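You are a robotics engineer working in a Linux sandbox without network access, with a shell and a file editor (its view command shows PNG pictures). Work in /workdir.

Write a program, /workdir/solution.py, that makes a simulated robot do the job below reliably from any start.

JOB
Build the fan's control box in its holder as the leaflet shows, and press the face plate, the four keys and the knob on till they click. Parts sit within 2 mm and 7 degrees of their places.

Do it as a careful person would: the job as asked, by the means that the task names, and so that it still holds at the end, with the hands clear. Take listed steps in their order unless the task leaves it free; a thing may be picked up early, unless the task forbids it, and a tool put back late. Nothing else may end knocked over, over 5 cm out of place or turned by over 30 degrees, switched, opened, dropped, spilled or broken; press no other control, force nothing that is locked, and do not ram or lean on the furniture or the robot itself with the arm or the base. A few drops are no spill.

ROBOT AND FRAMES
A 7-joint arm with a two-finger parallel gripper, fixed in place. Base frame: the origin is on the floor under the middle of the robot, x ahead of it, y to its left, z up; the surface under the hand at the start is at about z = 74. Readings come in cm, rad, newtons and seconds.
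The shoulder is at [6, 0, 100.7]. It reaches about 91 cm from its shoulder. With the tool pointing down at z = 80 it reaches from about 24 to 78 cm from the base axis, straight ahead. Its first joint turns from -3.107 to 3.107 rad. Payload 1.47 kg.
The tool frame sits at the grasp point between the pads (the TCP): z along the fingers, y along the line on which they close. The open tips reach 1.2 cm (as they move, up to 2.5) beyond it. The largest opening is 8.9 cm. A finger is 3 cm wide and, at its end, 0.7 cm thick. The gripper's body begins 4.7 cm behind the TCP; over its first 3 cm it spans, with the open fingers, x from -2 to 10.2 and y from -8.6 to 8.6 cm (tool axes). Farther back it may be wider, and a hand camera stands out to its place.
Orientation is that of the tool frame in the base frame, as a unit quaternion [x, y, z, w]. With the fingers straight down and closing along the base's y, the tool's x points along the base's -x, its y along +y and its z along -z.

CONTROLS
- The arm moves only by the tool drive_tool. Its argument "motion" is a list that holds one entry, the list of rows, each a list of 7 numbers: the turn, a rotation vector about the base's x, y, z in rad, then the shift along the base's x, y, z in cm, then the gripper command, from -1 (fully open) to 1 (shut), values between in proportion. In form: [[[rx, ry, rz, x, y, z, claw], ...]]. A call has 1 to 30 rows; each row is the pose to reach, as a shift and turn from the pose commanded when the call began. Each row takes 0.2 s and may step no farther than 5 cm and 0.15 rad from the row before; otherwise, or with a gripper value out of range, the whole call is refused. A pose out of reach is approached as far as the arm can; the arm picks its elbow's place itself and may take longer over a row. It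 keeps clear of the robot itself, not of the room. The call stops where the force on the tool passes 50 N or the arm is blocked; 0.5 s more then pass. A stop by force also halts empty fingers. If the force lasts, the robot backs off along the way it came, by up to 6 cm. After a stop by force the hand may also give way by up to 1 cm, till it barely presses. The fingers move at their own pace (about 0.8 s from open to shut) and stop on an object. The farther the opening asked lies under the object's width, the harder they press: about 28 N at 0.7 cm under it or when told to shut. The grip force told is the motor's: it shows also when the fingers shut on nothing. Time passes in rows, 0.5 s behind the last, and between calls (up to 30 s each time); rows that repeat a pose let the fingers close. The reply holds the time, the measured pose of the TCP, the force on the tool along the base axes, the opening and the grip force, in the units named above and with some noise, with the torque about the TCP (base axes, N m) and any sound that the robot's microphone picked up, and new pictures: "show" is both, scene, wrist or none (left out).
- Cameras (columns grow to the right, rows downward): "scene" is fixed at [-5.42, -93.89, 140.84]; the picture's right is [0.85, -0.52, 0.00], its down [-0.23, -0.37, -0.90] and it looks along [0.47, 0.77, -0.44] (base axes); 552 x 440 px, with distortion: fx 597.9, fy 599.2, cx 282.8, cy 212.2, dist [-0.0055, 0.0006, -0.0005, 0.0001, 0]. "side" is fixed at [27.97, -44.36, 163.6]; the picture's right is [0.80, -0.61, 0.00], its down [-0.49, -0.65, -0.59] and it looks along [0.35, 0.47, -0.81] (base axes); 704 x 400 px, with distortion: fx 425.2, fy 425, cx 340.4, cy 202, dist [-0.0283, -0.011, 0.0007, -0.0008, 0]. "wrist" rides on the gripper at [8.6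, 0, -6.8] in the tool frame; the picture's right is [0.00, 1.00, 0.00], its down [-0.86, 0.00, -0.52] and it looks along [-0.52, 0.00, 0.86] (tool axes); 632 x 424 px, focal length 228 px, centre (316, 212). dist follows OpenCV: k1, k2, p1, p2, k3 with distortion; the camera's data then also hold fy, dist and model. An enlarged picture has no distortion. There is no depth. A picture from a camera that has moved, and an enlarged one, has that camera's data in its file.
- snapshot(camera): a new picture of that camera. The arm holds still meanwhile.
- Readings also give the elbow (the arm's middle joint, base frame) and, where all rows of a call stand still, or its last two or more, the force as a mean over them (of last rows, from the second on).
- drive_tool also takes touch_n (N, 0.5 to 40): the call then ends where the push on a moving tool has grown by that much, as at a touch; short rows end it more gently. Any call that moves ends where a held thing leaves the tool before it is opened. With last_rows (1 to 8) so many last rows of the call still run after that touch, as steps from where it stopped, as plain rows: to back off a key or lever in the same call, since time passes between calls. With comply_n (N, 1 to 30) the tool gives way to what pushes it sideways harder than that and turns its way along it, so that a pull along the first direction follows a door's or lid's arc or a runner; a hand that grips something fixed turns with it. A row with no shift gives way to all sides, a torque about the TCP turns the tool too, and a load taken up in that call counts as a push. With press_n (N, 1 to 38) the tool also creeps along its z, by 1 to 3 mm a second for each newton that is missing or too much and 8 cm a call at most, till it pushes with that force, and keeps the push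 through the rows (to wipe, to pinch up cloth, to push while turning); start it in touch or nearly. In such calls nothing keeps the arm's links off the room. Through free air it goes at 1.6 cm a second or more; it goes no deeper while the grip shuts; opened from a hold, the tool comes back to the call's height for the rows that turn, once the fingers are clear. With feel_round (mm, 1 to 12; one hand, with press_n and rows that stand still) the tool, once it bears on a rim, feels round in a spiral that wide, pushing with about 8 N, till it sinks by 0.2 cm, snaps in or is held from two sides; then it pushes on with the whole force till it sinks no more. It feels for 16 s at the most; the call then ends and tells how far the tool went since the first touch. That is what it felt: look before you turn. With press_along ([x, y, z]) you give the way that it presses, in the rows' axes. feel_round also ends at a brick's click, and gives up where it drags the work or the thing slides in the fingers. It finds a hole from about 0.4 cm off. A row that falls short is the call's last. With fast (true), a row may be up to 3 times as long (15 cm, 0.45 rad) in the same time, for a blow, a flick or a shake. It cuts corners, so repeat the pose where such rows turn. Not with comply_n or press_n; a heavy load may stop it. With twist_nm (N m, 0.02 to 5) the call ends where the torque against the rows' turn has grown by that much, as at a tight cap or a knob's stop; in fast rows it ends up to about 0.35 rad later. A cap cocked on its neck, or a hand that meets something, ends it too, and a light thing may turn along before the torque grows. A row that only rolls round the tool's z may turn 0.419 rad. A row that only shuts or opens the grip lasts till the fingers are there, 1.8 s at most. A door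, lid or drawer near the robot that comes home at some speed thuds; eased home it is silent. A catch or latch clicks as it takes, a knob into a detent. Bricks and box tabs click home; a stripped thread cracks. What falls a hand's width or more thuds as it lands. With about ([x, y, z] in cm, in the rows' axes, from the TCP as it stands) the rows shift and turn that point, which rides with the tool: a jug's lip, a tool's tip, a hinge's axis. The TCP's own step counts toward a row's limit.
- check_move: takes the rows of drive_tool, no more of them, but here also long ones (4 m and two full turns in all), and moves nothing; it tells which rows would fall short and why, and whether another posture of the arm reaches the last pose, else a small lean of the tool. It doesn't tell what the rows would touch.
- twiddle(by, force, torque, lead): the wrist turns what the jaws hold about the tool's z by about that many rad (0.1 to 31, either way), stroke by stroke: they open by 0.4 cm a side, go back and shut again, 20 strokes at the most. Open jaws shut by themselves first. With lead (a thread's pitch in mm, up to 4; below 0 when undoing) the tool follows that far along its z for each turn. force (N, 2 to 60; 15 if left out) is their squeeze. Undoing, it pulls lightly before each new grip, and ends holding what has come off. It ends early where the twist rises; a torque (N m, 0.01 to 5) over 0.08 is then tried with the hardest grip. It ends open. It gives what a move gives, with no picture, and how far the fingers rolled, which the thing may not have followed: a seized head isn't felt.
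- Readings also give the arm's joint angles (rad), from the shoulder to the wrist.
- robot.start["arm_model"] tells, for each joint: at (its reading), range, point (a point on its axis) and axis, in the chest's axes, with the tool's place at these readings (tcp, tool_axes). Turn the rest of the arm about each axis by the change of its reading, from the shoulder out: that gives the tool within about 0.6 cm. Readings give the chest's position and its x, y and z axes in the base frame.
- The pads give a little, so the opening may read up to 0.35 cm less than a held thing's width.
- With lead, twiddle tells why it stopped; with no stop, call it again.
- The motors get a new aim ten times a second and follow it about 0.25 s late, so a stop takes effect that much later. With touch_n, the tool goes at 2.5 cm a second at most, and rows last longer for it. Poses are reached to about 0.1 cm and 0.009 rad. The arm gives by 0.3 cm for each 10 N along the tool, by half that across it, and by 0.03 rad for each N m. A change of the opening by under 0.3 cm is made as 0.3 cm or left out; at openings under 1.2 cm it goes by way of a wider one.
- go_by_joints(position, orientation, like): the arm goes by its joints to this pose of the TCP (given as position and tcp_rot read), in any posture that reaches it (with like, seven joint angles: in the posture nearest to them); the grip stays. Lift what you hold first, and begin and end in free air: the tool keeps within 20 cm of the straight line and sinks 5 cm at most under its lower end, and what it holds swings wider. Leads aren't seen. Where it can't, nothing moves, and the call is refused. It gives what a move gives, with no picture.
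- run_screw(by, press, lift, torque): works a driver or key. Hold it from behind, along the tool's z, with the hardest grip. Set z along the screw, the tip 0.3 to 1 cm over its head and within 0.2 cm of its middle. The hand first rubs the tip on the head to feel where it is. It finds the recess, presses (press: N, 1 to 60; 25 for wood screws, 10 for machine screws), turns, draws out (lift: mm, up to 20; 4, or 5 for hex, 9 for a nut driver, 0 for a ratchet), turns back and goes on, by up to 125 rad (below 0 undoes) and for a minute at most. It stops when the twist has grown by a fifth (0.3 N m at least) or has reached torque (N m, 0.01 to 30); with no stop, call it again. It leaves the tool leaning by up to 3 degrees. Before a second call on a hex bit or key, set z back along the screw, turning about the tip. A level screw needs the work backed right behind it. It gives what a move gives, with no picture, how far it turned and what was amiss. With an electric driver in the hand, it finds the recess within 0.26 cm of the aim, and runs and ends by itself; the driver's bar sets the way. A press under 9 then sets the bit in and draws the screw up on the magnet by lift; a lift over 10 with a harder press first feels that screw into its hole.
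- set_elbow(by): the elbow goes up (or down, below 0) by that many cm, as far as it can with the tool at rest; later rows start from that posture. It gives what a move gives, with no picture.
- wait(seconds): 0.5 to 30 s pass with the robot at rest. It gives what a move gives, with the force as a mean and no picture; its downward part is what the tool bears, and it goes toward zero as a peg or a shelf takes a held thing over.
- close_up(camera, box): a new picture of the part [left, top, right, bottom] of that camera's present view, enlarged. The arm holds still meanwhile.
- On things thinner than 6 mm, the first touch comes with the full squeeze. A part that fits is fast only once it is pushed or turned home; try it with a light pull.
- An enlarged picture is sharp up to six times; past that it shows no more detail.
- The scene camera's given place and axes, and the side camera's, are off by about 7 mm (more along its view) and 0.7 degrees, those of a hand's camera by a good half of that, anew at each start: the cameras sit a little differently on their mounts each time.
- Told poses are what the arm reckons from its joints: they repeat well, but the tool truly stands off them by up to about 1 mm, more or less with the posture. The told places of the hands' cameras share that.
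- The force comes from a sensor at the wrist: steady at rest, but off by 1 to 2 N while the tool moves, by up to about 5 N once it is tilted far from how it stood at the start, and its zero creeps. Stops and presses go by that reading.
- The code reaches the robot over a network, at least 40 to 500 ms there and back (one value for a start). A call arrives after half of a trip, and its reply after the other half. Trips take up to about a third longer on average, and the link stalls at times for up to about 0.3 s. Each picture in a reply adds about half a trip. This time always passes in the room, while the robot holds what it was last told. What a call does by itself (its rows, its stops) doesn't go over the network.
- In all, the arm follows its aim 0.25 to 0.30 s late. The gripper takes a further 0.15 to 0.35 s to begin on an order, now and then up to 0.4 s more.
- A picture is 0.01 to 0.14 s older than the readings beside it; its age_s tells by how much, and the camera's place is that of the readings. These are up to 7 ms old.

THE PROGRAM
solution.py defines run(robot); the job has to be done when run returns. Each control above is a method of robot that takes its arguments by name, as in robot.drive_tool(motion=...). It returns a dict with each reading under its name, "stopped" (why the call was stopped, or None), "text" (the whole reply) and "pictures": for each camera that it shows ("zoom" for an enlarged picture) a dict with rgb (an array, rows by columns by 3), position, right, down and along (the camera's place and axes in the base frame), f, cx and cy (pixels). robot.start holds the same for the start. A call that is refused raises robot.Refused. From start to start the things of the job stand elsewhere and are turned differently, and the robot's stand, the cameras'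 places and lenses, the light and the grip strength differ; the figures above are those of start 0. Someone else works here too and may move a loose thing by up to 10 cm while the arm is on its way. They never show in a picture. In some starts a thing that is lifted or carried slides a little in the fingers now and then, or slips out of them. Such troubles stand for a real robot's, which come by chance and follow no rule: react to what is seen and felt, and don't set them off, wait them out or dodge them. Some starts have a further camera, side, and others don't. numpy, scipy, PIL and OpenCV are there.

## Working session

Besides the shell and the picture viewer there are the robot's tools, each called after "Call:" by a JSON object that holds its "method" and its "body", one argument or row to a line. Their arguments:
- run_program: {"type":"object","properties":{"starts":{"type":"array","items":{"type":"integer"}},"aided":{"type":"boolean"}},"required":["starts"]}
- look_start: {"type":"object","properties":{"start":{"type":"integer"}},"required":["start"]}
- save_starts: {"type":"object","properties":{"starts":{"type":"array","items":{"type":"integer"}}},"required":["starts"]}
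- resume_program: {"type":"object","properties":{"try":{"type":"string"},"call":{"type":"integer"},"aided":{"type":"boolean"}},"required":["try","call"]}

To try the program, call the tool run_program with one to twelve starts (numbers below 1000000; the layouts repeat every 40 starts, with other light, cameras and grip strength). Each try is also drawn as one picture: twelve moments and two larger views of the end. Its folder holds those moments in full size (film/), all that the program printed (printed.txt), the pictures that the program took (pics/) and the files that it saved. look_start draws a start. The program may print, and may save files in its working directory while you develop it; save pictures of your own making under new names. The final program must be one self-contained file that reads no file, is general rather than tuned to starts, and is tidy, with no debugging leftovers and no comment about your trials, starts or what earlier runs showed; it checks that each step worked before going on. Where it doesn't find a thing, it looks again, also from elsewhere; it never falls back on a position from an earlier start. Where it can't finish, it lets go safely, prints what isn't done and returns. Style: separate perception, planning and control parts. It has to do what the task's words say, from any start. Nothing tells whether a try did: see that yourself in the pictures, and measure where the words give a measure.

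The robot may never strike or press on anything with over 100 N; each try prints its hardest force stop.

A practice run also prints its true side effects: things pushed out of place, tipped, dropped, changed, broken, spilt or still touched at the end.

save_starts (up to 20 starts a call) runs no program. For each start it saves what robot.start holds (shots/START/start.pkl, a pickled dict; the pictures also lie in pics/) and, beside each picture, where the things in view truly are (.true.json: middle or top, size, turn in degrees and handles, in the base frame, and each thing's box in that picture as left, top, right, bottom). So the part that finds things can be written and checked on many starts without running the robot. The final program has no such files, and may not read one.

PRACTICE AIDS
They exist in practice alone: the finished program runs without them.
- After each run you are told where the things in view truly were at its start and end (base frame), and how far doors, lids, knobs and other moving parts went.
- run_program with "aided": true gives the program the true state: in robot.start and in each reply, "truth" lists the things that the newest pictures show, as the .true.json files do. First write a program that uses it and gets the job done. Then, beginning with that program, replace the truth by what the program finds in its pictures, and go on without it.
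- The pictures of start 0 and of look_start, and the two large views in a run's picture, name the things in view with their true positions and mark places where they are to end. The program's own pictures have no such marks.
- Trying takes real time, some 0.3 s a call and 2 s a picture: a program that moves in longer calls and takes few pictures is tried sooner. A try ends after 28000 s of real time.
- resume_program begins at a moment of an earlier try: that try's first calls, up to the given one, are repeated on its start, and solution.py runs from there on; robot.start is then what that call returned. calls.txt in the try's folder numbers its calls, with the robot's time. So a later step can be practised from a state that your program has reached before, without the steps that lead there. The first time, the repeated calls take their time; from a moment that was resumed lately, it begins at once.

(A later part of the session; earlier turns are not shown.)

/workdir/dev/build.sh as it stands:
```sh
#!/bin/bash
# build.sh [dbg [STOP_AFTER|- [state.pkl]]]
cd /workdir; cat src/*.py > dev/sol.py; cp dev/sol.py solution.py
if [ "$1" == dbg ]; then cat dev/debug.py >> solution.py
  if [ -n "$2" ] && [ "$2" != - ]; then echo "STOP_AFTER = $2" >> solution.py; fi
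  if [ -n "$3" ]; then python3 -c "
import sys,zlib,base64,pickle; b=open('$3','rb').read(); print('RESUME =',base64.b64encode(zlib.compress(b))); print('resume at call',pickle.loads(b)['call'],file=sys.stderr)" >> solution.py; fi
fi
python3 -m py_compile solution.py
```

Call:
{"method": "run_program", "body": {
  "starts": [71,74,70,72,73],
  "aided": true
}}

```text
start 71: the program ran to its end; ended at 1930 s after 991 calls; force stops 0; side effects: none; picture: runs/051_start71/film.png
truly, at the start (base frame, cm): cream switch case middle [41.2, 15.7, 74.8], turned 61.0 degrees; black key stem middle [38.9, -13.5, 76.0], turned -29.0 degrees; black key stem middle [63.7, -16.1, 76.0], turned 53.0 degrees; black key stem middle [33.8, -10.8, 76.0], turned -32.0 degrees; black key stem middle [44.1, -33.1, 76.0], turned -45.0 degrees; orange pilot lamp middle [74.2, -11.9, 75.7], turned 7.0 degrees; steel latch bar middle [72.2, 0.7, 74.2], turned -80.0 degrees; copper speed contact middle [58.5, -9.0, 75.5], turned -90.0 degrees; copper speed contact middle [58.5, -12.0, 75.5], turned -90.0 degrees; copper speed contact middle [58.5, -15.0, 75.5], turned -90.0 degrees; brass contact rail middle [58.5, -22.3, 75.5], turned -90.0 degrees; clockwork timer middle [47.6, 33.6, 76.1], turned 151.0 degrees; grey face plate middle [61.5, 38.2, 74.8], turned 75.0 degrees; red push key middle [35.4, -4.0, 74.7], turned 82.0 degrees; white push key middle [62.3, 15.6, 74.7], turned -113.0 degrees; yellow push key middle [65.7, -6.8, 74.7], turned 0.0 degrees
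truly, at the end (base frame, cm): cream switch case middle [56.0, 8.0, 75.8], turned -90.0 degrees; black key stem middle [56.0, 14.6, 77.4], turned 180.0 degrees; black key stem middle [56.0, 9.8, 77.4], turned 180.0 degrees; black key stem middle [56.0, 12.2, 77.4], turned 0.0 degrees; black key stem middle [56.1, 7.4, 77.4], turned 90.0 degrees; orange pilot lamp middle [56.1, 5.5, 77.1], turned 151.0 degrees; steel latch bar middle [56.1, 11.0, 76.8], turned 90.0 degrees; copper speed contact middle [54.2, 7.4, 76.5], turned -90.0 degrees; copper speed contact middle [54.2, 9.7, 76.5], turned -89.0 degrees; copper speed contact middle [54.2, 12.2, 76.5], turned -90.0 degrees; brass contact rail middle [57.8, 11.0, 76.5], turned 90.0 degrees; clockwork timer middle [56.1, 2.1, 77.4], turned -162.0 degrees; grey face plate middle [56.0, 8.0, 77.5], turned -90.0 degrees; red push key middle [56.0, 14.6, 79.4], turned 90.0 degrees; white push key middle [56.0, 12.2, 79.4], turned 90.0 degrees; yellow push key middle [56.0, 9.8, 79.4], turned 90.0 degrees

start 74: the program ran to its end; ended at 2078 s after 1054 calls; force stops 0; side effects: none; picture: runs/051_start74/film.png
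truly, at the start (base frame, cm): cream switch case middle [49.9, 17.2, 74.8], turned -170.0 degrees; black key stem middle [63.8, -38.8, 76.0], turned 44.0 degrees; black key stem middle [53.8, -14.8, 76.0], turned 96.0 degrees; black key stem middle [73.1, -30.2, 76.0], turned -129.0 degrees; black key stem middle [44.2, -28.2, 76.0], turned -51.0 degrees; orange pilot lamp middle [67.5, -3.2, 75.7], turned 41.0 degrees; steel latch bar middle [72.5, -10.5, 75.1], turned -90.0 degrees; copper speed contact middle [63.5, -19.0, 75.5], turned -90.0 degrees; copper speed contact middle [63.5, -22.0, 75.5], turned -90.0 degrees; copper speed contact middle [63.5, -25.0, 75.5], turned -90.0 degrees; brass contact rail middle [63.5, -32.3, 75.5], turned -90.0 degrees; clockwork timer middle [78.1, -2.1, 76.1], turned -171.0 degrees; grey face plate middle [72.9, 30.6, 74.8], turned 67.0 degrees; red push key middle [68.7, -14.7, 74.7], turned -91.0 degrees; white push key middle [50.3, -8.9, 74.7], turned 112.0 degrees; yellow push key middle [72.3, -26.1, 74.7], turned -46.0 degrees
truly, at the end (base frame, cm): cream switch case middle [61.1, -2.0, 75.8], turned -90.0 degrees; black key stem middle [61.1, 4.5, 77.4], turned 89.0 degrees; black key stem middle [61.1, -2.6, 77.4], turned -180.0 degrees; black key stem middle [61.1, 2.1, 77.4], turned -1.0 degrees; black key stem middle [61.1, -0.2, 77.4], turned 90.0 degrees; orange pilot lamp middle [61.1, -4.5, 77.1], turned 141.0 degrees; steel latch bar middle [61.1, 1.0, 76.8], turned 89.0 degrees; copper speed contact middle [59.3, -2.6, 76.5], turned -90.0 degrees; copper speed contact middle [59.3, -0.3, 76.5], turned -90.0 degrees; copper speed contact middle [59.3, 2.1, 76.5], turned -90.0 degrees; brass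 contact rail middle [62.9, 1.0, 76.5], turned 90.0 degrees; clockwork timer middle [61.2, -7.8, 77.4], turned -67.0 degrees; grey face plate middle [61.1, -2.0, 77.5], turned -90.0 degrees; red push key middle [61.1, 4.5, 79.5], turned 90.0 degrees; white push key middle [61.1, 2.2, 79.4], turned -90.0 degrees; yellow push key middle [61.1, -0.3, 79.5], turned -90.0 degrees

start 70: the program ran to its end; ended at 1689 s after 824 calls; force stops 0; side effects: none; picture: runs/051_start70/film.png
truly, at the start (base frame, cm): cream switch case middle [52.0, 19.7, 74.8], turned 160.0 degrees; black key stem middle [51.1, -0.9, 76.0], turned -55.0 degrees; black key stem middle [53.1, -5.5, 76.0], turned -56.0 degrees; black key stem middle [61.3, -28.4, 76.0], turned -132.0 degrees; black key stem middle [36.0, -19.3, 76.0], turned 116.0 degrees; orange pilot lamp middle [59.2, -14.8, 75.7], turned -51.0 degrees; steel latch bar middle [70.8, -3.5, 74.2], turned -109.0 degrees; copper speed contact middle [63.5, -19.0, 75.5], turned -90.0 degrees; copper speed contact middle [63.5, -22.0, 75.5], turned -90.0 degrees; copper speed contact middle [63.5, -25.0, 75.5], turned -90.0 degrees; brass contact rail middle [63.5, -32.3, 75.5], turned -90.0 degrees; clockwork timer middle [77.6, -6.6, 76.1], turned -176.0 degrees; grey face plate middle [70.0, 29.7, 74.8], turned 92.0 degrees; red push key middle [43.1, -29.2, 74.7], turned -12.0 degrees; white push key middle [46.2, -12.5, 74.7], turned -106.0 degrees; yellow push key middle [61.3, -47.1, 74.7], turned 60.0 degrees
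truly, at the end (base frame, cm): cream switch case middle [61.1, -2.1, 75.8], turned -90.0 degrees; black key stem middle [61.0, -2.6, 77.4], turned 1.0 degrees; black key stem middle [61.1, 2.1, 77.4], turned -90.0 degrees; black key stem middle [61.0, 4.5, 77.4], turned 92.0 degrees; black key stem middle [61.1, -0.3, 77.4], turned -90.0 degrees; orange pilot lamp middle [61.1, -4.6, 77.1], turned 132.0 degrees; steel latch bar middle [61.0, 0.9, 76.8], turned -91.0 degrees; copper speed contact middle [59.3, -2.7, 76.5], turned -90.0 degrees; copper speed contact middle [59.3, -0.3, 76.5], turned -90.0 degrees; copper speed contact middle [59.3, 2.2, 76.5], turned -90.0 degrees; brass contact rail middle [62.9, 0.9, 76.5], turned 90.0 degrees; clockwork timer middle [61.1, -7.9, 77.4], turned -92.0 degrees; grey face plate middle [61.1, -2.1, 77.5], turned -89.0 degrees; red push key middle [61.0, 4.5, 79.4], turned 91.0 degrees; white push key middle [61.1, 2.1, 79.5], turned 90.0 degrees; yellow push key middle [61.0, -0.3, 79.4], turned -90.0 degrees

start 72: the program ran to its end; ended at 2150 s after 986 calls; force stops 0; side effects: none; picture: runs/051_start72/film.png
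truly, at the start (base frame, cm): cream switch case middle [57.6, 28.7, 74.8], turned -108.0 degrees; black key stem middle [52.9, 1.1, 76.0], turned -14.0 degrees; black key stem middle [68.7, -18.0, 76.0], turned 80.0 degrees; black key stem middle [51.4, 5.0, 76.0], turned -164.0 degrees; black key stem middle [44.5, 0.7, 76.0], turned -129.0 degrees; orange pilot lamp middle [50.4, -11.2, 75.7], turned 6.0 degrees; steel latch bar middle [72.5, -5.5, 75.1], turned -90.0 degrees; copper speed contact middle [63.5, -14.0, 75.5], turned -90.0 degrees; copper speed contact middle [63.5, -17.0, 75.5], turned -90.0 degrees; copper speed contact middle [63.5, -20.0, 75.5], turned -90.0 degrees; brass contact rail middle [63.5, -27.3, 75.5], turned -90.0 degrees; clockwork timer middle [45.2, 7.5, 76.1], turned -159.0 degrees; grey face plate middle [73.3, 13.6, 74.8], turned 71.0 degrees; red push key middle [76.8, -10.6, 74.7], turned -176.0 degrees; white push key middle [76.7, -0.3, 74.7], turned 103.0 degrees; yellow push key middle [71.9, -27.6, 74.7], turned -177.0 degrees
truly, at the end (base frame, cm): cream switch case middle [61.1, 3.0, 75.8], turned -90.0 degrees; black key stem middle [61.1, 7.1, 77.4], turned -90.0 degrees; black key stem middle [61.1, 4.8, 77.4], turned 179.0 degrees; black key stem middle [61.1, 2.3, 77.4], turned -90.0 degrees; black key stem middle [61.1, 9.5, 77.4], turned -90.0 degrees; orange pilot lamp middle [61.1, 0.5, 77.1], turned 117.0 degrees; steel latch bar middle [61.0, 5.9, 76.8], turned 89.0 degrees; copper speed contact middle [59.3, 2.4, 76.5], turned -90.0 degrees; copper speed contact middle [59.3, 4.8, 76.5], turned -90.0 degrees; copper speed contact middle [59.3, 7.2, 76.5], turned -90.0 degrees; brass contact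 rail middle [62.9, 5.9, 76.5], turned 90.0 degrees; clockwork timer middle [61.1, -2.9, 77.4], turned -69.0 degrees; grey face plate middle [61.1, 3.0, 77.5], turned -90.0 degrees; red push key middle [61.1, 9.6, 79.5], turned -90.0 degrees; white push key middle [61.1, 7.1, 79.5], turned -90.0 degrees; yellow push key middle [61.1, 4.8, 79.4], turned -90.0 degrees

start 73: the program ran to its end; ended at 1548 s after 795 calls; force stops 0; side effects: none; picture: runs/051_start73/film.png
truly, at the start (base frame, cm): cream switch case middle [37.8, 40.9, 74.8], turned 78.0 degrees; black key stem middle [63.9, 10.8, 76.0], turned -166.0 degrees; black key stem middle [53.3, -33.3, 76.0], turned 142.0 degrees; black key stem middle [43.8, -18.8, 76.0], turned -167.0 degrees; black key stem middle [43.3, -3.5, 76.0], turned -13.0 degrees; orange pilot lamp middle [76.0, -24.0, 75.7], turned 24.0 degrees; steel latch bar middle [72.2, 1.1, 74.2], turned -84.0 degrees; copper speed contact middle [58.5, -9.0, 75.5], turned -90.0 degrees; copper speed contact middle [58.5, -12.0, 75.5], turned -90.0 degrees; copper speed contact middle [58.5, -15.0, 75.5], turned -90.0 degrees; brass contact rail middle [58.5, -22.3, 75.5], turned -90.0 degrees; clockwork timer middle [42.6, 3.2, 76.1], turned 138.0 degrees; grey face plate middle [65.7, 30.9, 74.8], turned 42.0 degrees; red push key middle [40.9, -26.7, 74.7], turned 7.0 degrees; white push key middle [69.4, 8.9, 74.7], turned 15.0 degrees; yellow push key middle [64.2, -7.9, 74.7], turned -12.0 degrees
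truly, at the end (base frame, cm): cream switch case middle [56.1, 8.0, 75.8], turned -90.0 degrees; black key stem middle [56.0, 12.2, 77.4], turned -90.0 degrees; black key stem middle [56.0, 9.9, 77.4], turned -90.0 degrees; black key stem middle [56.0, 7.5, 77.4], turned -90.0 degrees; black key stem middle [56.1, 14.7, 77.4], turned 90.0 degrees; orange pilot lamp middle [56.1, 5.6, 77.1], turned -140.0 degrees; steel latch bar middle [56.0, 11.1, 76.8], turned 90.0 degrees; brass contact rail middle [57.9, 11.0, 76.5], turned 90.0 degrees; clockwork timer middle [56.1, 2.2, 77.4], turned -101.0 degrees; grey face plate middle [56.1, 8.0, 77.5], turned -90.0 degrees; red push key middle [56.1, 14.6, 79.5], turned 90.0 degrees; white push key middle [56.0, 12.2, 79.4], turned 91.0 degrees; yellow push key middle [56.1, 9.8, 79.4], turned 91.0 degrees; blue push key middle [56.1, 7.4, 79.4], turned -89.0 degrees; fluted timer knob middle [56.1, 2.2, 79.2], turned -73.0 degrees
```

```bash
cd /workdir && dev/build.sh && cmp solution.py dev/final_c_candidate.py; cat dev/ev2.sh; for s in 71 74 70 72 73; do echo == $s; cat runs/051_start$s/printed.txt | tail -3; grep -c . runs/051_start$s/log.txt; grep -E "DROPPED|UNWOUND|SHORT| ! build_in|STOP|Trace" runs/051_start$s/log.txt | cut -c1-170; done
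```

```text
#!/bin/bash
# ev2.sh RUN FROM TO : notable events, without the routine ones
awk -v a=${2:-0} -v b=${3:-99999} '{n=substr($1,2)+0} /\] build_in /{step=$4" "$5} n>=a&&n<=b&&/ ! |fallen|DROPPED|\] push|= in_seat False|Traceback|= find False/{print substr($0,1,105)" <"step">"}' /workdir/runs/$1/log.txt | grep -vE "! insert Slipped dropped|! rearrange S[el]" | sed -e 's/  */ /g' -e 's/fit#\([0-9]*\) fallen/#\1/'
== 71
1287
[1]    UNWOUND [0.033, -0.253, 0.003, 2.21, 0.005, 1.187, -0.005]
[44]    UNWOUND [-0.321, -0.258, -0.002, 2.217, -0.002, 1.18, 0.003]
[125]    DROPPED 10 [42.71, -0.01, 85.69]
[179]    DROPPED 6 [42.42, -5.27, 85.41]
[336]    UNWOUND [0.208, -0.251, 0.01, 2.208, 0.003, 1.187, -0.003]
[443]    DROPPED 1 [47.63, 31.2, 84.28]
[456]    UNWOUND [0.71, -0.253, -0.009, 2.21, -0.002, 1.185, 0.0]
[493]    DROPPED 0 [73.97, -11.53, 85.43]
[575]    DROPPED 3 [43.08, 0.07, 83.71]
[658]    DROPPED 8 [63.03, 10.2, 84.0]
[785]    DROPPED 1 [36.77, -1.71, 83.69]
[848]    UNWOUND [-0.122, -0.25, -0.009, 2.208, -0.007, 1.187, 0.003]
[891]    DROPPED 8 [63.85, 3.24, 83.91]
[913]    UNWOUND [0.094, -0.255, 0.007, 2.211, 0.003, 1.183, -0.007]
== 74
1374
[1]    UNWOUND [0.082, -0.251, -0.009, 2.208, -0.007, 1.187, 0.007]
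[68]    UNWOUND [-0.295, -0.255, -0.003, 2.211, 0.0, 1.185, -0.002]
[559]    DROPPED 3 [52.02, -13.07, 83.71]
[609]    UNWOUND [-0.339, -0.251, -0.002, 2.21, -0.003, 1.185, 0.003]
[628]    UNWOUND [-0.326, -0.253, -0.01, 2.211, 0.0, 1.185, 0.003]
[669]    SHORT [-0.377, 1.421, -0.04, 0.319, 0.07, 1.456, 0.41] out of reach, approached as far as the arm can: row 1 (row 1: the arm is stretched; short by 1.0 cm and 0.
[671]    SHORT [-0.377, 1.314, -0.042, 0.394, 0.07, 1.485, 0.41] out of reach, approached as far as the arm can: row 2 (row 2: the arm is stretched; short by 2.1 cm and 0
[673]    UNWOUND [-0.386, -0.251, 0.012, 2.21, 0.002, 1.189, -0.003]
[723]    DROPPED 13 [53.0, -7.35, 83.9]
[761]    UNWOUND [-0.346, -0.251, -0.005, 2.208, 0.0, 1.185, 0.002]
[830]    DROPPED 10 [68.31, -7.08, 83.78]
[878]    UNWOUND [-0.075, -0.257, 0.005, 2.213, -0.002, 1.182, 0.003]
[895]    UNWOUND [-0.122, -0.251, 0.003, 2.21, 0.002, 1.185, -0.002]
[958]    DROPPED 1 [69.92, 13.14, 83.49]
[1045]    UNWOUND [-0.143, -0.257, 0.0, 2.213, 0.002, 1.18, -0.002]
== 70
1086
[1]    UNWOUND [-0.449, -0.253, -0.047, 2.21, -0.014, 1.185, 0.012]
[30]    UNWOUND [-0.044, -0.253, 0.005, 2.211, -0.002, 1.183, 0.002]
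[99]    UNWOUND [-0.035, -0.253, 0.002, 2.21, -0.003, 1.185, 0.005]
[159]    DROPPED 10 [54.04, 2.25, 85.85]
[177]    UNWOUND [-0.014, -0.25, 0.0, 2.206, 0.0, 1.189, -0.002]
[196]    UNWOUND [0.012, -0.251, -0.01, 2.208, -0.003, 1.185, 0.002]
[440]    DROPPED 2 [58.15, -13.41, 85.44]
[525]    UNWOUND [-0.262, -0.257, -0.014, 2.215, -0.005, 1.182, 0.003]
[673]    DROPPED 6 [47.97, -9.45, 83.77]
[756]    DROPPED 8 [69.41, -0.57, 83.75]
== 72
1292
[1]    UNWOUND [0.059, -0.257, 0.0, 2.213, -0.002, 1.18, 0.002]
[48]    UNWOUND [0.494, -0.253, 0.014, 2.21, 0.003, 1.183, -0.002]
[117]    DROPPED 0 [52.9, 1.06, 85.31]
[189]    DROPPED 5 [47.11, 2.56, 85.47]
[224]    UNWOUND [-0.15, -0.255, -0.002, 2.213, 0.003, 1.183, -0.002]
[254]    UNWOUND [0.016, -0.253, -0.002, 2.211, -0.003, 1.183, 0.005]
[273]    UNWOUND [-0.051, -0.25, 0.005, 2.204, 0.002, 1.19, 0.002]
[287]    DROPPED 1 [48.67, 1.04, 85.21]
[483]    DROPPED 4 [48.45, 3.73, 84.43]
[636]    DROPPED 8 [55.89, -18.28, 83.78]
[681]    UNWOUND [-0.501, -0.253, -0.01, 2.21, -0.003, 1.183, 0.005]
[703]    UNWOUND [-0.482, -0.253, -0.005, 2.21, -0.003, 1.185, 0.005]
[744]    DROPPED 8 [73.75, 2.1, 83.64]
[879]    DROPPED 16 [54.14, -4.88, 83.82]
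[890]    UNWOUND [0.058, -0.255, 0.009, 2.213, 0.0, 1.182, 0.002]
[903]    UNWOUND [-0.202, -0.253, -0.014, 2.208, -0.007, 1.185, 0.005]
[922]    UNWOUND [-0.206, -0.253, -0.007, 2.21, 0.0, 1.185, 0.0]
[953]    UNWOUND [-0.192, -0.253, -0.012, 2.21, -0.005, 1.185, 0.003]
== 73
1056
[1]    UNWOUND [-0.67, -0.255, -0.028, 2.21, -0.005, 1.185, 0.003]
[30]    UNWOUND [0.168, -0.255, 0.003, 2.211, 0.0, 1.182, 0.0]
[50]    UNWOUND [0.703, -0.253, -0.005, 2.21, 0.0, 1.183, 0.002]
[109]    UNWOUND [-0.616, -0.253, -0.017, 2.21, -0.007, 1.185, 0.007]
[330]    DROPPED 8 [46.79, 2.56, 84.5]
[341]    UNWOUND [0.255, -0.255, 0.012, 2.211, 0.002, 1.183, 0.002]
[401]    DROPPED 13 [63.3, 0.13, 85.61]
[536]    STOP time: 1011.8 | position: [58.99, -33.15, 83.39] | tcp_rot: [0.957, -0.258, 0.128, 0.033] | force: [0.2, -0.4, 0.8] | mean force: [-0.18, -0.32, 0.93] | torq
[579]    UNWOUND [-0.485, -0.255, -0.005, 2.213, 0.002, 1.18, -0.002]
[703]    UNWOUND [0.232, -0.255, 0.017, 2.213, 0.0, 1.183, -0.002]
[745]    DROPPED 8 [66.21, -7.56, 83.57]
```

```bash
cd /workdir && cat dev/ends.py | head -30; python3 dev/ends.py 051; for s in 71 74 70 72 73; do echo == $s; grep -E "= build_in|STATE 18|press " runs/051_start$s/log.txt | tail -4 | cut -c1-150; done; grep -E "^\[536\]" runs/051_start73/log.txt | cut -c1-700
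```

```text
"""ends.py RUN...: the last two enlarged pictures of each try (knob check) and the end view -> v/m.png"""
import sys,glob,cv2,numpy as np
rows=[]
for r in sys.argv[1:]:
  for d in sorted(glob.glob(f'/workdir/runs/{r}*')):
    im=cv2.imread(d+'/film.png'); a=im[600:1000,:640][60:340,180:520]; b=cv2.resize(im[600:1000,640:],(448,280))
    z=sorted(glob.glob(d+'/pics/*zoom.png'),key=lambda x:int(x.split('/')[-1].split('_')[0]))[-1]
    row=np.hstack([a,b,cv2.resize(cv2.imread(z),(417,280))]); cv2.putText(row,d.split('/')[-1],(5,20),0,.6,(0,255,255),2); rows.append(row)
cv2.imwrite('/workdir/v/m.png',np.vstack(rows))
== 71
[768] press white key x-4.2 white key
[874] press red key x-6.6 red key
[983] press black knob x5.8 knob
[990] STATE 18 call 990 cpu 268 t 1926.9 MB 492
== 74
[784] press yellow key x-1.8 yellow key
[813] press white key x-4.2 white key
[1042] press black knob x5.8 knob
[1053] STATE 18 call 1053 cpu 292 t 2075.1 MB 454
== 70
[710] press white key x-4.2 white key
[739] press red key x-6.6 red key
[816] press black knob x5.8 knob
[823] STATE 18 call 823 cpu 160 t 1685.9 MB 494
== 72
[597] press blue key x0.6 blue key
[727] press yellow key x-1.8 yellow key
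[976] press black knob x5.8 knob
[985] STATE 18 call 985 cpu 227 t 2147.0 MB 492
== 73
[635] press yellow key x-1.8 yellow key
[705] press white key x-4.2 white key
[785] press black knob x5.8 knob
[794] STATE 18 call 794 cpu 178 t 1545.0 MB 454
[536]    STOP time: 1011.8 | position: [58.99, -33.15, 83.39] | tcp_rot: [0.957, -0.258, 0.128, 0.033] | force: [0.2, -0.4, 0.8] | mean force: [-0.18, -0.32, 0.93] | torque: [0.1, 0.05, 0.0] | finger_gap: 0.0 | grip_force: 22.4 | joint angles: [-0.169, 0.557, -0.431, 1.822, 0.419, 0.572, -0.314] | elbow: [24.89, -5.5, 123.08] | joints allow a turn about the tool's z of: [3.665, -3.665] | chest position: [0.01, 0.0, 100.69] | chest axes: [[1.0, 0.0, 0.0], [0.0, 1.0, 0.0], [0.0, 0.0, 1.0]] | stopped in row 14: the held thing left the tool; the commanded pose is now the measured one
[536]    drive 15  [58.99, -33.15, 83.39]  F [0.2, -0.4, 0.8] gap 0.0 stopped in row 14: the held thing left the tool; the commanded pose is now the measured one
[536]  ! set_down Slipped it slipped out of the fingers
[536]  ! rearrange Slipped it slipped out of the fingers
```

View /workdir/v/m.png

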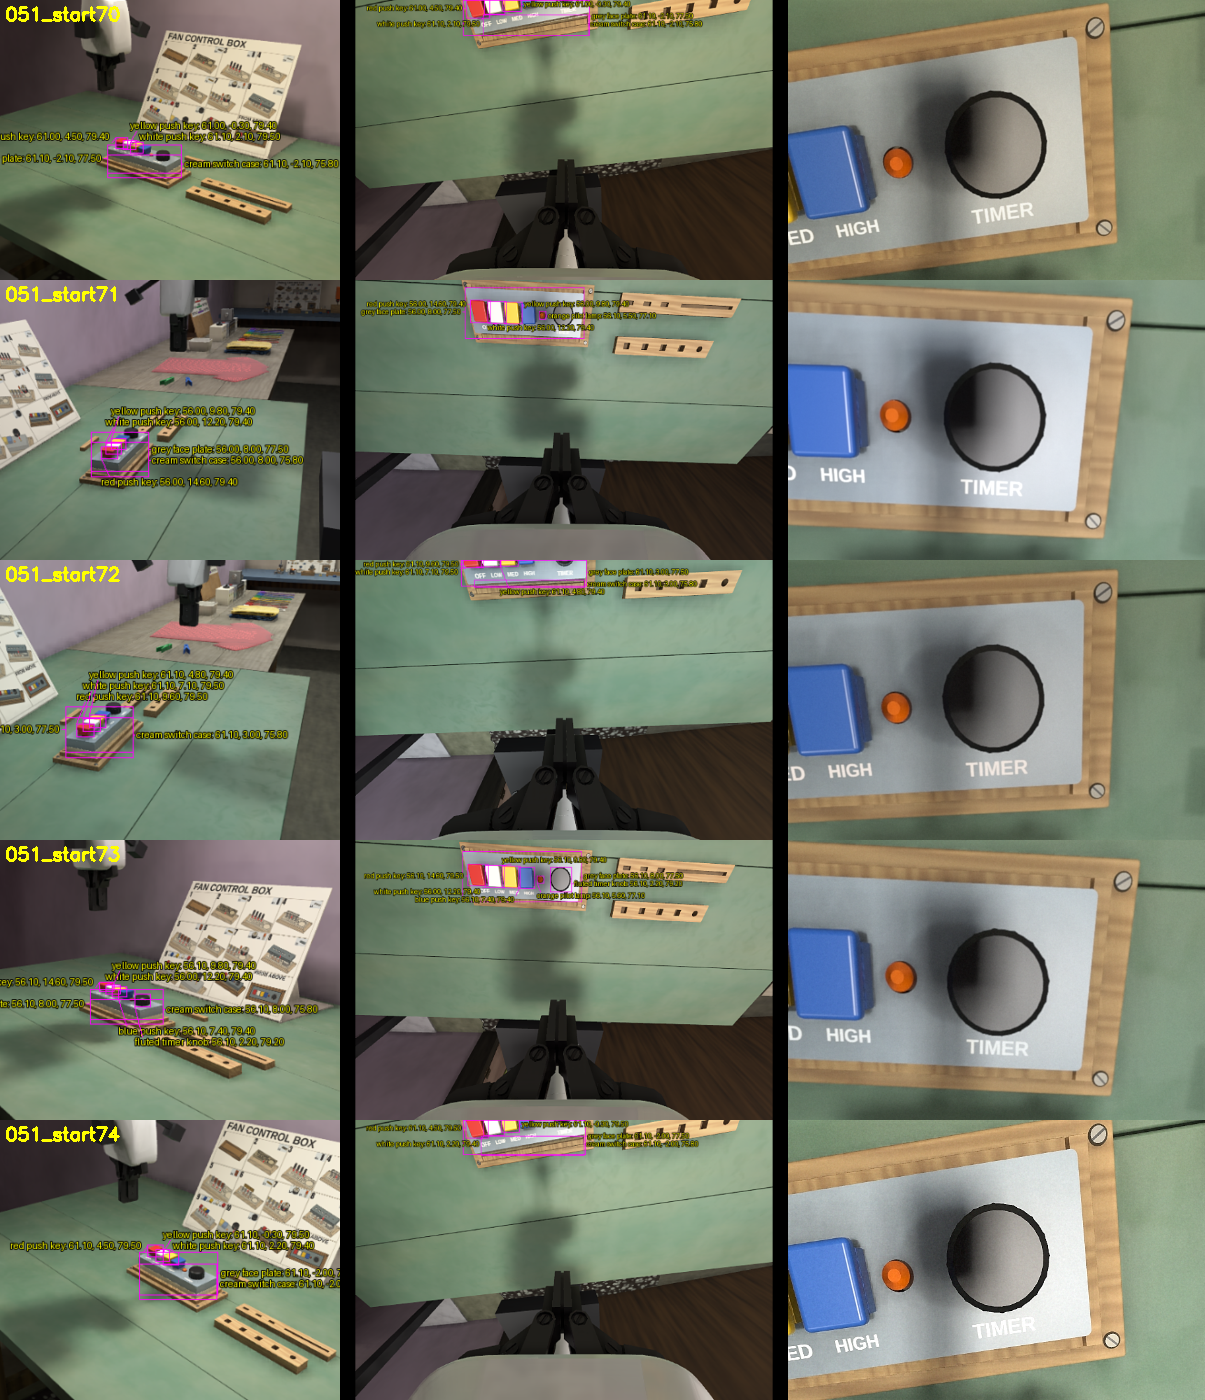

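```bash
cd /workdir && awk 'length>120' solution.py | wc -l; grep -nE "print\(|open\(|pickle|truth|TODO|debug|start [0-9]|trial|import " solution.py; python3 -m pyflakes solution.py 2>&1 | head; head -40 solution.py; sed -n 95,290p src/60_job.py
```

```text
0
7:import copy
8:from contextlib import suppress
9:from dataclasses import dataclass, replace
10:from functools import lru_cache
11:from itertools import islice, product
13:import cv2
14:import numpy as np
15:from scipy.spatial.transform import Rotation
1016:    def footprint(self, shape, pose, margin):
1029:        self.free[self.footprint(shape, pose, margin)] = 0
2161:        places.sort(key=lambda pose: -metal[survey.footprint(rack.shape, pose, 0)].mean())
2170:        if (copper * apply(inv(rack.pose), survey.grid)[..., 0])[survey.footprint(rack.shape, rack.pose, 0)].sum() > 0:
2544:        print(f'Stopped, as {trouble}.  Not built in:', ', '.join(Thing(step.kind, step.tint).name for step in steps))
python3.13: No module named pyflakes
"""Builds the fan control box in its holder, in the order of the leaflet.

The file has five parts: geometry and part models, perception, planning, control, and the job.
Lengths are in cm, angles in rad, poses are 4 x 4 matrices.  A part's own frame has its origin in
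the middle of its underside, z up and x along its length (in the box: towards the timer).
"""
import copy
from contextlib import suppress
from dataclasses import dataclass, replace
from functools import lru_cache
from itertools import islice, product

import cv2
import numpy as np
from scipy.spatial.transform import Rotation

# ======================================================================================
# Geometry and part models
# ======================================================================================

DEG = np.pi / 180
X, Y, UP = np.eye(3)
inv = np.linalg.inv


def shift(x=0.0, y=0.0, z=0.0):
    pose = np.eye(4)
    pose[:3, 3] = x, y, z
    return pose


def turn(x=0.0, y=0.0, z=0.0):
    """The pose of a rotation vector."""
    pose = np.eye(4)
    pose[:3, :3] = cv2.Rodrigues(np.array([x, y, z], float))[0]
    return pose


def spun(pose, yaw, pivot):
    """The pose turned about the vertical through a point of its own."""
        if len(views) < 3:
            return None
        fingers = []
        for gap in (4.4, NARROW):
            self.arm.open_to(gap)
            fingers.append(self.eyes.zoom(apply(self.arm.pose, corners((-1.6, -3.6, -1.5), (1.6, 3.6, 2.5)))))
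        mount, fit = calibrate(views, poses, fingers)
        if fit.support < 0.65:
            return None
        pose = fit.pose
        self.eyes.mount, self.scene.table_z = mount, pose[2, 3]
        if pose[:3, 1] @ outward(spot) < 0:
            pose = pose @ turn(z=np.pi)
        holder.pose, holder.exact = pose, True
        return holder

    def look_at(self, points, margin, asides=(0,)):
        """An enlarged picture of some points, from above them or from the first of the asides that will do."""
        spot = points.mean(0)
        above = np.r_[spot[:2], self.scene.table_z + 18.5 + 0.3 * np.linalg.norm(np.ptp(points, axis=0))]
        eyes = [above + aside - back * outward(spot) for back in (0, 4, 8, 14) for aside in asides]
        self.travel(plan_look(self.scene, spot, eyes, self.arm.gap))
        return self.eyes.zoom(points, margin)

    def study(self, thing, guess, span=3.0):
        """Looks from three sides for the thing in any pose near a place.  Tells how surely it is there, from 0 to 1."""
        thing.pose, thing.exact, thing.racked = None, False, False
        spot, floor = apply(guess, thing.shape.middle), self.scene.table_z
        spot[2] = floor + 1.2
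        points = apply(shift(*spot) @ turn(z=yaw_of(guess)), corners(-thing.shape.size / 2, thing.shape.size / 2))
        views, maps = [], []
        for angle in (np.array([180, 60, -60]) + 40 * (self.in_vain % 3)) * DEG:
            views.append(self.look_at(points, span + 1.2, [6.5 * turn(z=bearing(spot) + angle)[:3, 0]]))
            maps.append(evidence(views[-1], thing, self.scene.standing(), self.table))
            outlines = Outlines(thing.shape, views, maps, spot, span, floor)
            if not len(outlines.centres):
                return 0.0
        fit = recognise_fallen(thing, outlines, self.scene)
        if not fit or fit.strength < 0.45 or not colour_fits(thing, fit.pose, views[0], tints(views[0], self.table)):
            return 0.0
        thing.pose = thing.shape.on(fit.pose, max(thing.shape.bottom(fit.pose), floor))
        thing.exact, thing.doubtful = True, fit.strength < SURE
        if thing.kind in RIVETS:
            self.tell_way_up(thing)
        return fit.strength

    def tell_way_up(self, thing):
        """Looks at both faces of a contact or the rail to see at which edge its rivets are."""
        if thing.pose[2, 2] < -0.7:
            thing.pose = thing.shape.flipped(thing.pose)
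        facing, seen = thing.pose[:3, 1] * (1, 1, 0), 0.0
        for side in (1, -1):
            with suppress(Setback):
                view = self.look_at(thing.corners, 1.0, [side * 14 * facing, side * 10 * facing])
                seen += rivet_evidence(thing, view, self.scene.hiding(thing))
        if seen < -0.12:
            thing.pose = thing.shape.flipped(thing.pose)

    def inspect(self, thing, guess, span=1.0):
        """Takes a close look for the thing the right way up at a place.  Tells how surely it is there, from 0 to 1."""
        thing.pose, thing.exact, thing.racked = None, False, False
        rough = replace(thing, pose=guess)
        view = self.look_at(rough.corners, span + 0.7)
        guesses = [pose for height in self.scene.rest_heights(rough)
                   for pose in turned_guesses(thing, thing.shape.laid(UP, rough.centre, height, yaw_of(guess)))]
        fit = recognise(thing, guesses, view, self.scene.hiding(rough), span, tints(view, self.table))
        if fit is None:
            return 0.0
        sure = 0.5 if thing.kind in FIXTURES else 0.78 if self.scene.touching(replace(thing, pose=fit.pose)) else 0.65
        if fit.support > sure and fit.strength > 0.5 and self.scene.possible(thing, fit.pose):
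            thing.pose, thing.exact, thing.doubtful = fit.pose, True, False
            return fit.strength
        return 0.0 if thing.kind in FIXTURES else self.study(thing, fit.pose, 1.5)

    def find(self, thing, guesses, look):
        """Looks at one guessed place after another till it is sure of the thing; else takes the likeliest."""
        found = []
        for guess in guesses:
            with suppress(Setback):
                if sureness := look(thing, guess):
                    misled = sum(level_distance(pose[:3, 3], thing.pose[:3, 3]) < 1.5 for pose in thing.lost_at)
                    found.append((sureness - 0.08 * misled, thing.pose, thing.doubtful))
                    if found[-1][0] > SURE:
                        break
        _, thing.pose, thing.doubtful = max(found, key=lambda entry: entry[0], default=(0, None, False))
        thing.exact = bool(found)
        return thing.exact

    def find_racks(self, survey):
        """Finds the two racks, and the contacts and the rail that stand in one of them."""
        rack, spare = Thing('contact rack', 'wood'), Thing('spare rack', 'wood')
        places = [pose for _, pose in survey.patches('rack', 1.3, 19, 2.8, 2)]
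        metal = survey.layer('orange', 2.0) + survey.layer('yellow', 2.0)
        places.sort(key=lambda pose: -metal[survey.footprint(rack.shape, pose, 0)].mean())
        for thing, guess in zip((rack, spare), places):
            self.scene.things.append(thing)
            if not self.inspect(thing, guess, 1.5):
                thing.pose = guess
            survey.claim(thing.shape, thing.pose, 0.6)
        if rack.pose is None:
            raise Stuck('the rack of the contacts was not found')
        copper = survey.layer('orange', 2.0) - survey.layer('yellow', 2.0)
        if (copper * apply(inv(rack.pose), survey.grid)[..., 0])[survey.footprint(rack.shape, rack.pose, 0)].sum() > 0:
            rack.pose = rack.pose @ turn(z=np.pi)
        for part in Thing('contact', 'orange'), Thing('rail', 'yellow'):
            for slot in self.scene.free_slots(part):
                self.scene.things.append(replace(part, pose=slot, exact=True, racked=True))

    def take_stock(self, parts):
        """Finds the leaflet, the holder, the racks and the parts."""
        self.arm.unwind(home(self.arm.pose))
        self.arm.open_to(NARROW)
        views = self.overview()
        self.table = table_colour(views)
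        survey = Survey(views, self.table, self.scene.table_z)
        leaflet = Thing('leaflet', 'paper', survey.leaflet())
        self.scene.things.append(leaflet)
        holder = next(filter(None, map(self.calibrate, survey.candidates(Thing('holder', 'wood')))), None)
        if holder is None:
            raise Stuck('the holder was not found')
        self.scene.things.append(holder)
        for view in views:
            view.mount = self.eyes.mount
        leaflet.pose = Survey(views, self.table, self.scene.table_z).leaflet()
        survey = Survey(views, self.table, self.scene.table_z, leaflet.pose)
        self.scene.top = survey.top
        survey.claim(holder.shape, holder.pose, 0.0)
        self.find_racks(survey)
        for thing in sorted(parts, key=lambda thing: -np.prod(thing.shape.size[:2])):
            self.scene.things.append(thing)
            if self.find(thing, survey.candidates(thing), self.inspect):
                survey.claim(thing.shape, thing.pose)
        block, bar = Thing('block', 'wood'), self.scene.the('bar')
        self.scene.things.append(block)
        raised = bar.exact and bar.shape.bottom(bar.pose) > self.scene.table_z + 0.6
        if not self.find(block, survey.candidates(block), self.inspect) and raised:
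            block.pose = block.shape.laid(UP, bar.centre, self.scene.table_z, yaw_of(bar.pose))
        for thing in parts:
            if thing.doubtful and thing.pose is not None:     # it may lean on something that was found after it
                self.find(thing, [thing.pose], self.study)
        if any(thing.pose is None for thing in parts):
            self.search(views, holder.centre)

    def look_again(self, thing):
        """Makes sure of a thing that may have moved or toppled.  Tells whether it is still about there."""
        guess = thing.pose
        plain = tilt_of(guess) < 2 * DEG and thing.kind not in RIVETS     # these show only from the side
        return plain and self.inspect(thing, guess) or self.study(thing, guess)

    def recheck(self, views, near):
        """Takes a close look at those loose things near a point that wide pictures don't show where they were."""
        for thing in self.scene.loose():
            if thing.pose is not None and not thing.racked and level_distance(thing.centre, near) < 14 + thing.radius:
                if assess(thing.shape, thing.pose, views, self.scene.hiding(thing)).strength < 0.55:
                    self.look_again(thing)

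    def leads(self, thing, survey, near):
        """Where a missing thing may be: where it was last, on the open table, or on and among the others."""
        yield from thing.lost_at[-1:]
        tried = []
        for in_the_open in (True, False):
            survey.free = survey.top.copy()
            for other in self.scene.standing(thing):
                if in_the_open or other.tint == thing.tint or other.kind == 'leaflet':
                    survey.claim(other.shape, other.pose, None if in_the_open and other.kind != 'leaflet' else 0.4)
            for pose in survey.fallen(thing, near, 0.5 * in_the_open):
                if all(level_distance(pose[:3, 3], other[:3, 3]) > 1.5 for other in tried):
                    tried.append(pose)
                    yield pose

    def search(self, views, near):
        """Looks for the missing things, with the help of wide pictures."""
        survey = Survey(views, self.table, self.scene.table_z, self.scene.the('leaflet').pose)
        things = sorted(self.scene.loose(), key=lambda thing: -thing.radius)
        if any(thing.pose is None for thing in things):
            for thing in things:
                if thing.doubtful and thing.pose is not None:
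                    thing.lose(thing.pose)
        for thing in things:
            if thing.pose is None:
                slots = [slot for slot in self.scene.free_slots(thing)
                         if any(level_distance(slot[:3, 3], pose[:3, 3]) < 10 for pose in thing.lost_at)]
                if not self.find(thing, slots, self.inspect):
                    self.find(thing, self.leads(thing, survey, near), self.study)
        self.in_vain += any(thing.pose is None for thing in things)


class Handler(Finder):
    """Picks parts up and sets them down."""

    def __init__(self, robot):
        super().__init__(robot)
        self.grasp = None       # how the load is held

    def look_over(self, thing, goal):
        """Two pictures of the thing with the hand turned as for the grasp.  Tells whether it is still there."""
```

Call:
{"method": "run_program", "body": {
  "starts": [35,36,37,38,39]
}}

```text
start 35: the program ran to its end; ended at 1163 s after 650 calls; force stops 0; side effects: none; picture: runs/052_start35/film.png
truly, at the start (base frame, cm): cream switch case middle [44.7, 8.7, 74.8], turned 46.0 degrees; black key stem middle [70.6, -40.7, 76.0], turned -28.0 degrees; black key stem middle [52.7, -10.0, 76.0], turned -132.0 degrees; black key stem middle [77.5, -30.9, 76.0], turned -140.0 degrees; black key stem middle [66.0, -27.1, 76.0], turned -38.0 degrees; orange pilot lamp middle [50.0, -20.7, 75.7], turned 137.0 degrees; steel latch bar middle [78.7, -3.6, 74.2], turned -104.0 degrees; copper speed contact middle [63.5, -19.0, 75.5], turned -90.0 degrees; copper speed contact middle [63.5, -22.0, 75.5], turned -90.0 degrees; copper speed contact middle [63.5, -25.0, 75.5], turned -90.0 degrees; brass contact rail middle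 [63.5, -32.3, 75.5], turned -90.0 degrees; clockwork timer middle [71.1, 1.7, 76.1], turned 126.0 degrees; grey face plate middle [68.3, 33.5, 74.8], turned 6.0 degrees; red push key middle [79.0, -15.9, 74.7], turned -9.0 degrees; white push key middle [41.7, -9.2, 74.7], turned 153.0 degrees; yellow push key middle [53.0, -45.6, 74.7], turned -149.0 degrees
truly, at the end (base frame, cm): cream switch case middle [61.1, -1.9, 75.8], turned -90.0 degrees; black key stem middle [61.0, 2.2, 77.4], turned 90.0 degrees; black key stem middle [61.1, -0.1, 77.4], turned 0.0 degrees; black key stem middle [61.0, 4.6, 77.4], turned 0.0 degrees; black key stem middle [61.0, -2.6, 77.4], turned 0.0 degrees; orange pilot lamp middle [61.1, -4.4, 77.1], turned -102.0 degrees; steel latch bar middle [61.0, 1.1, 76.8], turned -90.0 degrees; copper speed contact middle [59.3, -2.5, 76.5], turned -90.0 degrees; copper speed contact middle [59.3, -0.1, 76.5], turned -90.0 degrees; copper speed contact middle [59.3, 2.3, 76.5], turned -90.0 degrees; brass contact rail middle [62.9, 1.1, 76.5], turned 90.0 degrees; clockwork timer middle [61.1, -7.8, 77.4], turned -146.0 degrees; grey face plate middle [61.1, -1.9, 77.5], turned -90.0 degrees; red push key middle [61.1, 4.7, 79.5], turned 90.0 degrees; white push key middle [61.1, 2.3, 79.4], turned -90.0 degrees; yellow push key middle [61.1, -0.1, 79.4], turned -89.0 degrees

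start 36: the program ran to its end; ended at 1252 s after 688 calls; force stops 0; side effects: none; picture: runs/052_start36/film.png
truly, at the start (base frame, cm): cream switch case middle [38.9, 9.2, 74.8], turned -157.0 degrees; black key stem middle [59.5, 9.6, 76.0], turned -155.0 degrees; black key stem middle [41.1, -31.9, 76.0], turned -8.0 degrees; black key stem middle [69.1, -35.1, 76.0], turned -153.0 degrees; black key stem middle [45.9, -8.2, 76.0], turned -170.0 degrees; orange pilot lamp middle [63.9, -14.5, 75.7], turned 18.0 degrees; steel latch bar middle [69.2, -10.6, 74.2], turned -90.0 degrees; copper speed contact middle [58.5, -19.0, 75.5], turned -90.0 degrees; copper speed contact middle [58.5, -22.0, 75.5], turned -90.0 degrees; copper speed contact middle [58.5, -25.0, 75.5], turned -90.0 degrees; brass contact rail middle [58.5, -32.3, 75.5], turned -90.0 degrees; clockwork timer middle [43.4, 29.1, 76.1], turned -9.0 degrees; grey face plate middle [70.0, 16.9, 74.8], turned -113.0 degrees; red push key middle [75.9, -37.5, 74.7], turned -112.0 degrees; white push key middle [74.5, -15.2, 74.7], turned 52.0 degrees; yellow push key middle [65.5, -2.9, 74.7], turned -148.0 degrees
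truly, at the end (base frame, cm): cream switch case middle [56.1, -2.0, 75.8], turned -90.0 degrees; black key stem middle [56.1, -0.1, 77.4], turned 0.0 degrees; black key stem middle [56.1, 2.2, 77.4], turned 90.0 degrees; black key stem middle [56.1, 4.6, 77.4], turned 0.0 degrees; black key stem middle [56.1, -2.6, 77.4], turned -90.0 degrees; orange pilot lamp middle [56.1, -4.5, 77.1], turned 130.0 degrees; steel latch bar middle [56.0, 1.0, 76.8], turned 89.0 degrees; copper speed contact middle [54.2, -2.6, 76.5], turned -90.0 degrees; copper speed contact middle [54.3, -0.2, 76.5], turned -90.0 degrees; copper speed contact middle [54.2, 2.2, 76.5], turned -90.0 degrees; brass contact rail middle [57.9, 1.0, 76.5], turned 90.0 degrees; clockwork timer middle [56.1, -7.7, 77.4], turned 47.0 degrees; grey face plate middle [56.1, -2.0, 77.5], turned -90.0 degrees; red push key middle [56.1, 4.6, 79.4], turned 90.0 degrees; white push key middle [56.1, 2.2, 79.4], turned -91.0 degrees; yellow push key middle [56.1, -0.2, 79.4], turned -90.0 degrees

start 37: the program ran to its end; ended at 1661 s after 829 calls; force stops 0; side effects: none; picture: runs/052_start37/film.png
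truly, at the start (base frame, cm): cream switch case middle [41.7, 31.1, 74.8], turned -72.0 degrees; black key stem middle [79.4, -11.0, 76.0], turned -138.0 degrees; black key stem middle [62.9, -28.4, 76.0], turned -116.0 degrees; black key stem middle [42.5, -24.7, 76.0], turned 86.0 degrees; black key stem middle [71.0, -12.3, 76.0], turned 27.0 degrees; orange pilot lamp middle [80.0, -5.8, 75.7], turned -30.0 degrees; steel latch bar middle [69.0, 3.1, 74.2], turned -91.0 degrees; copper speed contact middle [63.5, -4.0, 75.5], turned -90.0 degrees; copper speed contact middle [63.5, -7.0, 75.5], turned -90.0 degrees; copper speed contact middle [63.5, -10.0, 75.5], turned -90.0 degrees; brass contact rail middle [63.5, -17.3, 75.5], turned -90.0 degrees; clockwork timer middle [76.3, 34.0, 76.1], turned -86.0 degrees; grey face plate middle [60.3, 41.1, 74.8], turned -107.0 degrees; red push key middle [49.4, -2.0, 74.7], turned -175.0 degrees; white push key middle [38.8, -15.6, 74.7], turned 110.0 degrees; yellow push key middle [71.8, -7.1, 74.7], turned 23.0 degrees
truly, at the end (base frame, cm): cream switch case middle [61.1, 12.9, 75.8], turned -90.0 degrees; black key stem middle [61.1, 17.2, 77.4], turned -1.0 degrees; black key stem middle [61.1, 19.5, 77.4], turned 0.0 degrees; black key stem middle [61.0, 12.3, 77.4], turned 180.0 degrees; black key stem middle [61.1, 14.7, 77.4], turned 90.0 degrees; orange pilot lamp middle [61.0, 10.4, 77.1], turned 75.0 degrees; steel latch bar middle [61.0, 16.0, 76.8], turned -90.0 degrees; copper speed contact middle [59.3, 12.3, 76.5], turned -90.0 degrees; copper speed contact middle [59.3, 14.8, 76.5], turned -90.0 degrees; copper speed contact middle [59.3, 17.2, 76.5], turned -91.0 degrees; brass contact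 rail middle [62.9, 16.0, 76.5], turned 90.0 degrees; clockwork timer middle [61.1, 7.1, 77.4], turned -46.0 degrees; grey face plate middle [61.1, 12.9, 77.5], turned -90.0 degrees; red push key middle [61.1, 19.5, 79.4], turned -91.0 degrees; white push key middle [61.1, 17.1, 79.4], turned -91.0 degrees; yellow push key middle [61.1, 14.7, 79.4], turned 89.0 degrees

start 38: the program ran to its end; ended at 1303 s after 671 calls; force stops 0; side effects: none; picture: runs/052_start38/film.png
truly, at the start (base frame, cm): cream switch case middle [42.9, 17.1, 74.8], turned 121.0 degrees; black key stem middle [74.8, -13.1, 76.0], turned -30.0 degrees; black key stem middle [71.8, 3.6, 76.0], turned -116.0 degrees; black key stem middle [78.6, -27.3, 76.0], turned -7.0 degrees; black key stem middle [72.3, -18.4, 76.0], turned -87.0 degrees; orange pilot lamp middle [68.9, -25.4, 75.7], turned -101.0 degrees; steel latch bar middle [68.6, -5.7, 74.2], turned -91.0 degrees; copper speed contact middle [63.5, -19.0, 75.5], turned -90.0 degrees; copper speed contact middle [63.5, -22.0, 75.5], turned -90.0 degrees; copper speed contact middle [63.5, -25.0, 75.5], turned -90.0 degrees; brass contact rail middle [63.5, -32.3, 75.5], turned -90.0 degrees; clockwork timer middle [78.1, 16.8, 76.1], turned 61.0 degrees; grey face plate middle [63.9, 26.1, 74.8], turned -80.0 degrees; red push key middle [67.4, -16.1, 74.7], turned 82.0 degrees; white push key middle [72.2, -44.2, 74.7], turned -100.0 degrees; yellow push key middle [46.8, -37.6, 74.7], turned -124.0 degrees
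truly, at the end (base frame, cm): cream switch case middle [61.1, -2.0, 75.8], turned -90.0 degrees; black key stem middle [61.1, -2.6, 77.4], turned 89.0 degrees; black key stem middle [61.1, -0.3, 77.4], turned 0.0 degrees; black key stem middle [61.1, 4.6, 77.4], turned 90.0 degrees; black key stem middle [61.1, 2.2, 77.4], turned 0.0 degrees; orange pilot lamp middle [61.1, -4.5, 77.1], turned 13.0 degrees; steel latch bar middle [61.1, 1.0, 76.8], turned 89.0 degrees; copper speed contact middle [59.3, -2.6, 76.5], turned -90.0 degrees; copper speed contact middle [59.3, -0.3, 76.5], turned -90.0 degrees; copper speed contact middle [59.3, 2.2, 76.5], turned -90.0 degrees; brass contact rail middle [62.9, 0.9, 76.5], turned 90.0 degrees; clockwork timer middle [61.1, -7.8, 77.4], turned 132.0 degrees; grey face plate middle [61.1, -2.0, 77.5], turned -90.0 degrees; red push key middle [61.1, 4.6, 79.4], turned 89.0 degrees; white push key middle [61.1, 2.2, 79.4], turned 90.0 degrees; yellow push key middle [61.1, -0.2, 79.4], turned 89.0 degrees

start 39: the program ran to its end; ended at 1044 s after 559 calls; force stops 0; side effects: none; picture: runs/052_start39/film.png
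truly, at the start (base frame, cm): cream switch case middle [39.9, 11.3, 74.8], turned 130.0 degrees; black key stem middle [63.8, 6.3, 76.0], turned 113.0 degrees; black key stem middle [44.3, -1.9, 76.0], turned 26.0 degrees; black key stem middle [74.9, -16.4, 76.0], turned 171.0 degrees; black key stem middle [72.3, -11.2, 76.0], turned -4.0 degrees; orange pilot lamp middle [49.3, -15.5, 75.7], turned -123.0 degrees; steel latch bar middle [63.9, -3.1, 74.2], turned -75.0 degrees; copper speed contact middle [58.5, -4.0, 75.5], turned -90.0 degrees; copper speed contact middle [58.5, -7.0, 75.5], turned -90.0 degrees; copper speed contact middle [58.5, -10.0, 75.5], turned -90.0 degrees; brass contact rail middle [58.5, -17.3, 75.5], turned -90.0 degrees; clockwork timer middle [61.1, 30.6, 76.1], turned -58.0 degrees; grey face plate middle [57.2, 45.2, 74.8], turned -162.0 degrees; red push key middle [52.4, -1.3, 74.7], turned 111.0 degrees; white push key middle [72.8, -20.8, 74.7], turned 9.0 degrees; yellow push key middle [43.7, -21.0, 74.7], turned 59.0 degrees
truly, at the end (base frame, cm): cream switch case middle [56.1, 13.0, 75.8], turned -90.0 degrees; black key stem middle [56.1, 12.4, 77.4], turned 180.0 degrees; black key stem middle [56.1, 14.8, 77.4], turned 90.0 degrees; black key stem middle [56.1, 19.6, 77.4], turned -91.0 degrees; black key stem middle [56.1, 17.2, 77.4], turned 180.0 degrees; orange pilot lamp middle [56.1, 10.5, 77.1], turned -14.0 degrees; steel latch bar middle [56.0, 16.1, 76.8], turned 90.0 degrees; copper speed contact middle [54.3, 12.5, 76.5], turned -90.0 degrees; copper speed contact middle [54.3, 14.9, 76.5], turned -90.0 degrees; copper speed contact middle [54.3, 17.2, 76.5], turned -90.0 degrees; brass contact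 rail middle [57.8, 16.1, 76.5], turned 90.0 degrees; clockwork timer middle [56.1, 7.2, 77.4], turned 20.0 degrees; grey face plate middle [56.1, 13.0, 77.5], turned -90.0 degrees; red push key middle [56.1, 19.6, 79.4], turned -90.0 degrees; white push key middle [56.1, 17.2, 79.4], turned 90.0 degrees; yellow push key middle [56.1, 14.8, 79.4], turned 90.0 degrees
```

```bash
cd /workdir && cmp solution.py dev/final_c_candidate.py && cp solution.py dev/final_c.py && rm -rf dev/src_v10 && cp -r src dev/src_v10; python3 dev/ends.py 052; for s in 35 36 37 38 39; do echo == $s; cat runs/052_start$s/printed.txt; ls runs/052_start$s; done; head -5 runs/052_start37/calls.txt
```

```text
== 35
calls.txt
film
film.png
pics
printed.txt
solution.py
== 36
calls.txt
film
film.png
pics
printed.txt
solution.py
== 37
calls.txt
film
film.png
pics
printed.txt
solution.py
== 38
calls.txt
film
film.png
pics
printed.txt
solution.py
== 39
calls.txt
film
film.png
pics
printed.txt
solution.py
1 3.4 s go_by_joints
2 5.4 s drive_tool
3 9.7 s drive_tool
4 9.9 s snapshot
5 13.4 s drive_tool
```

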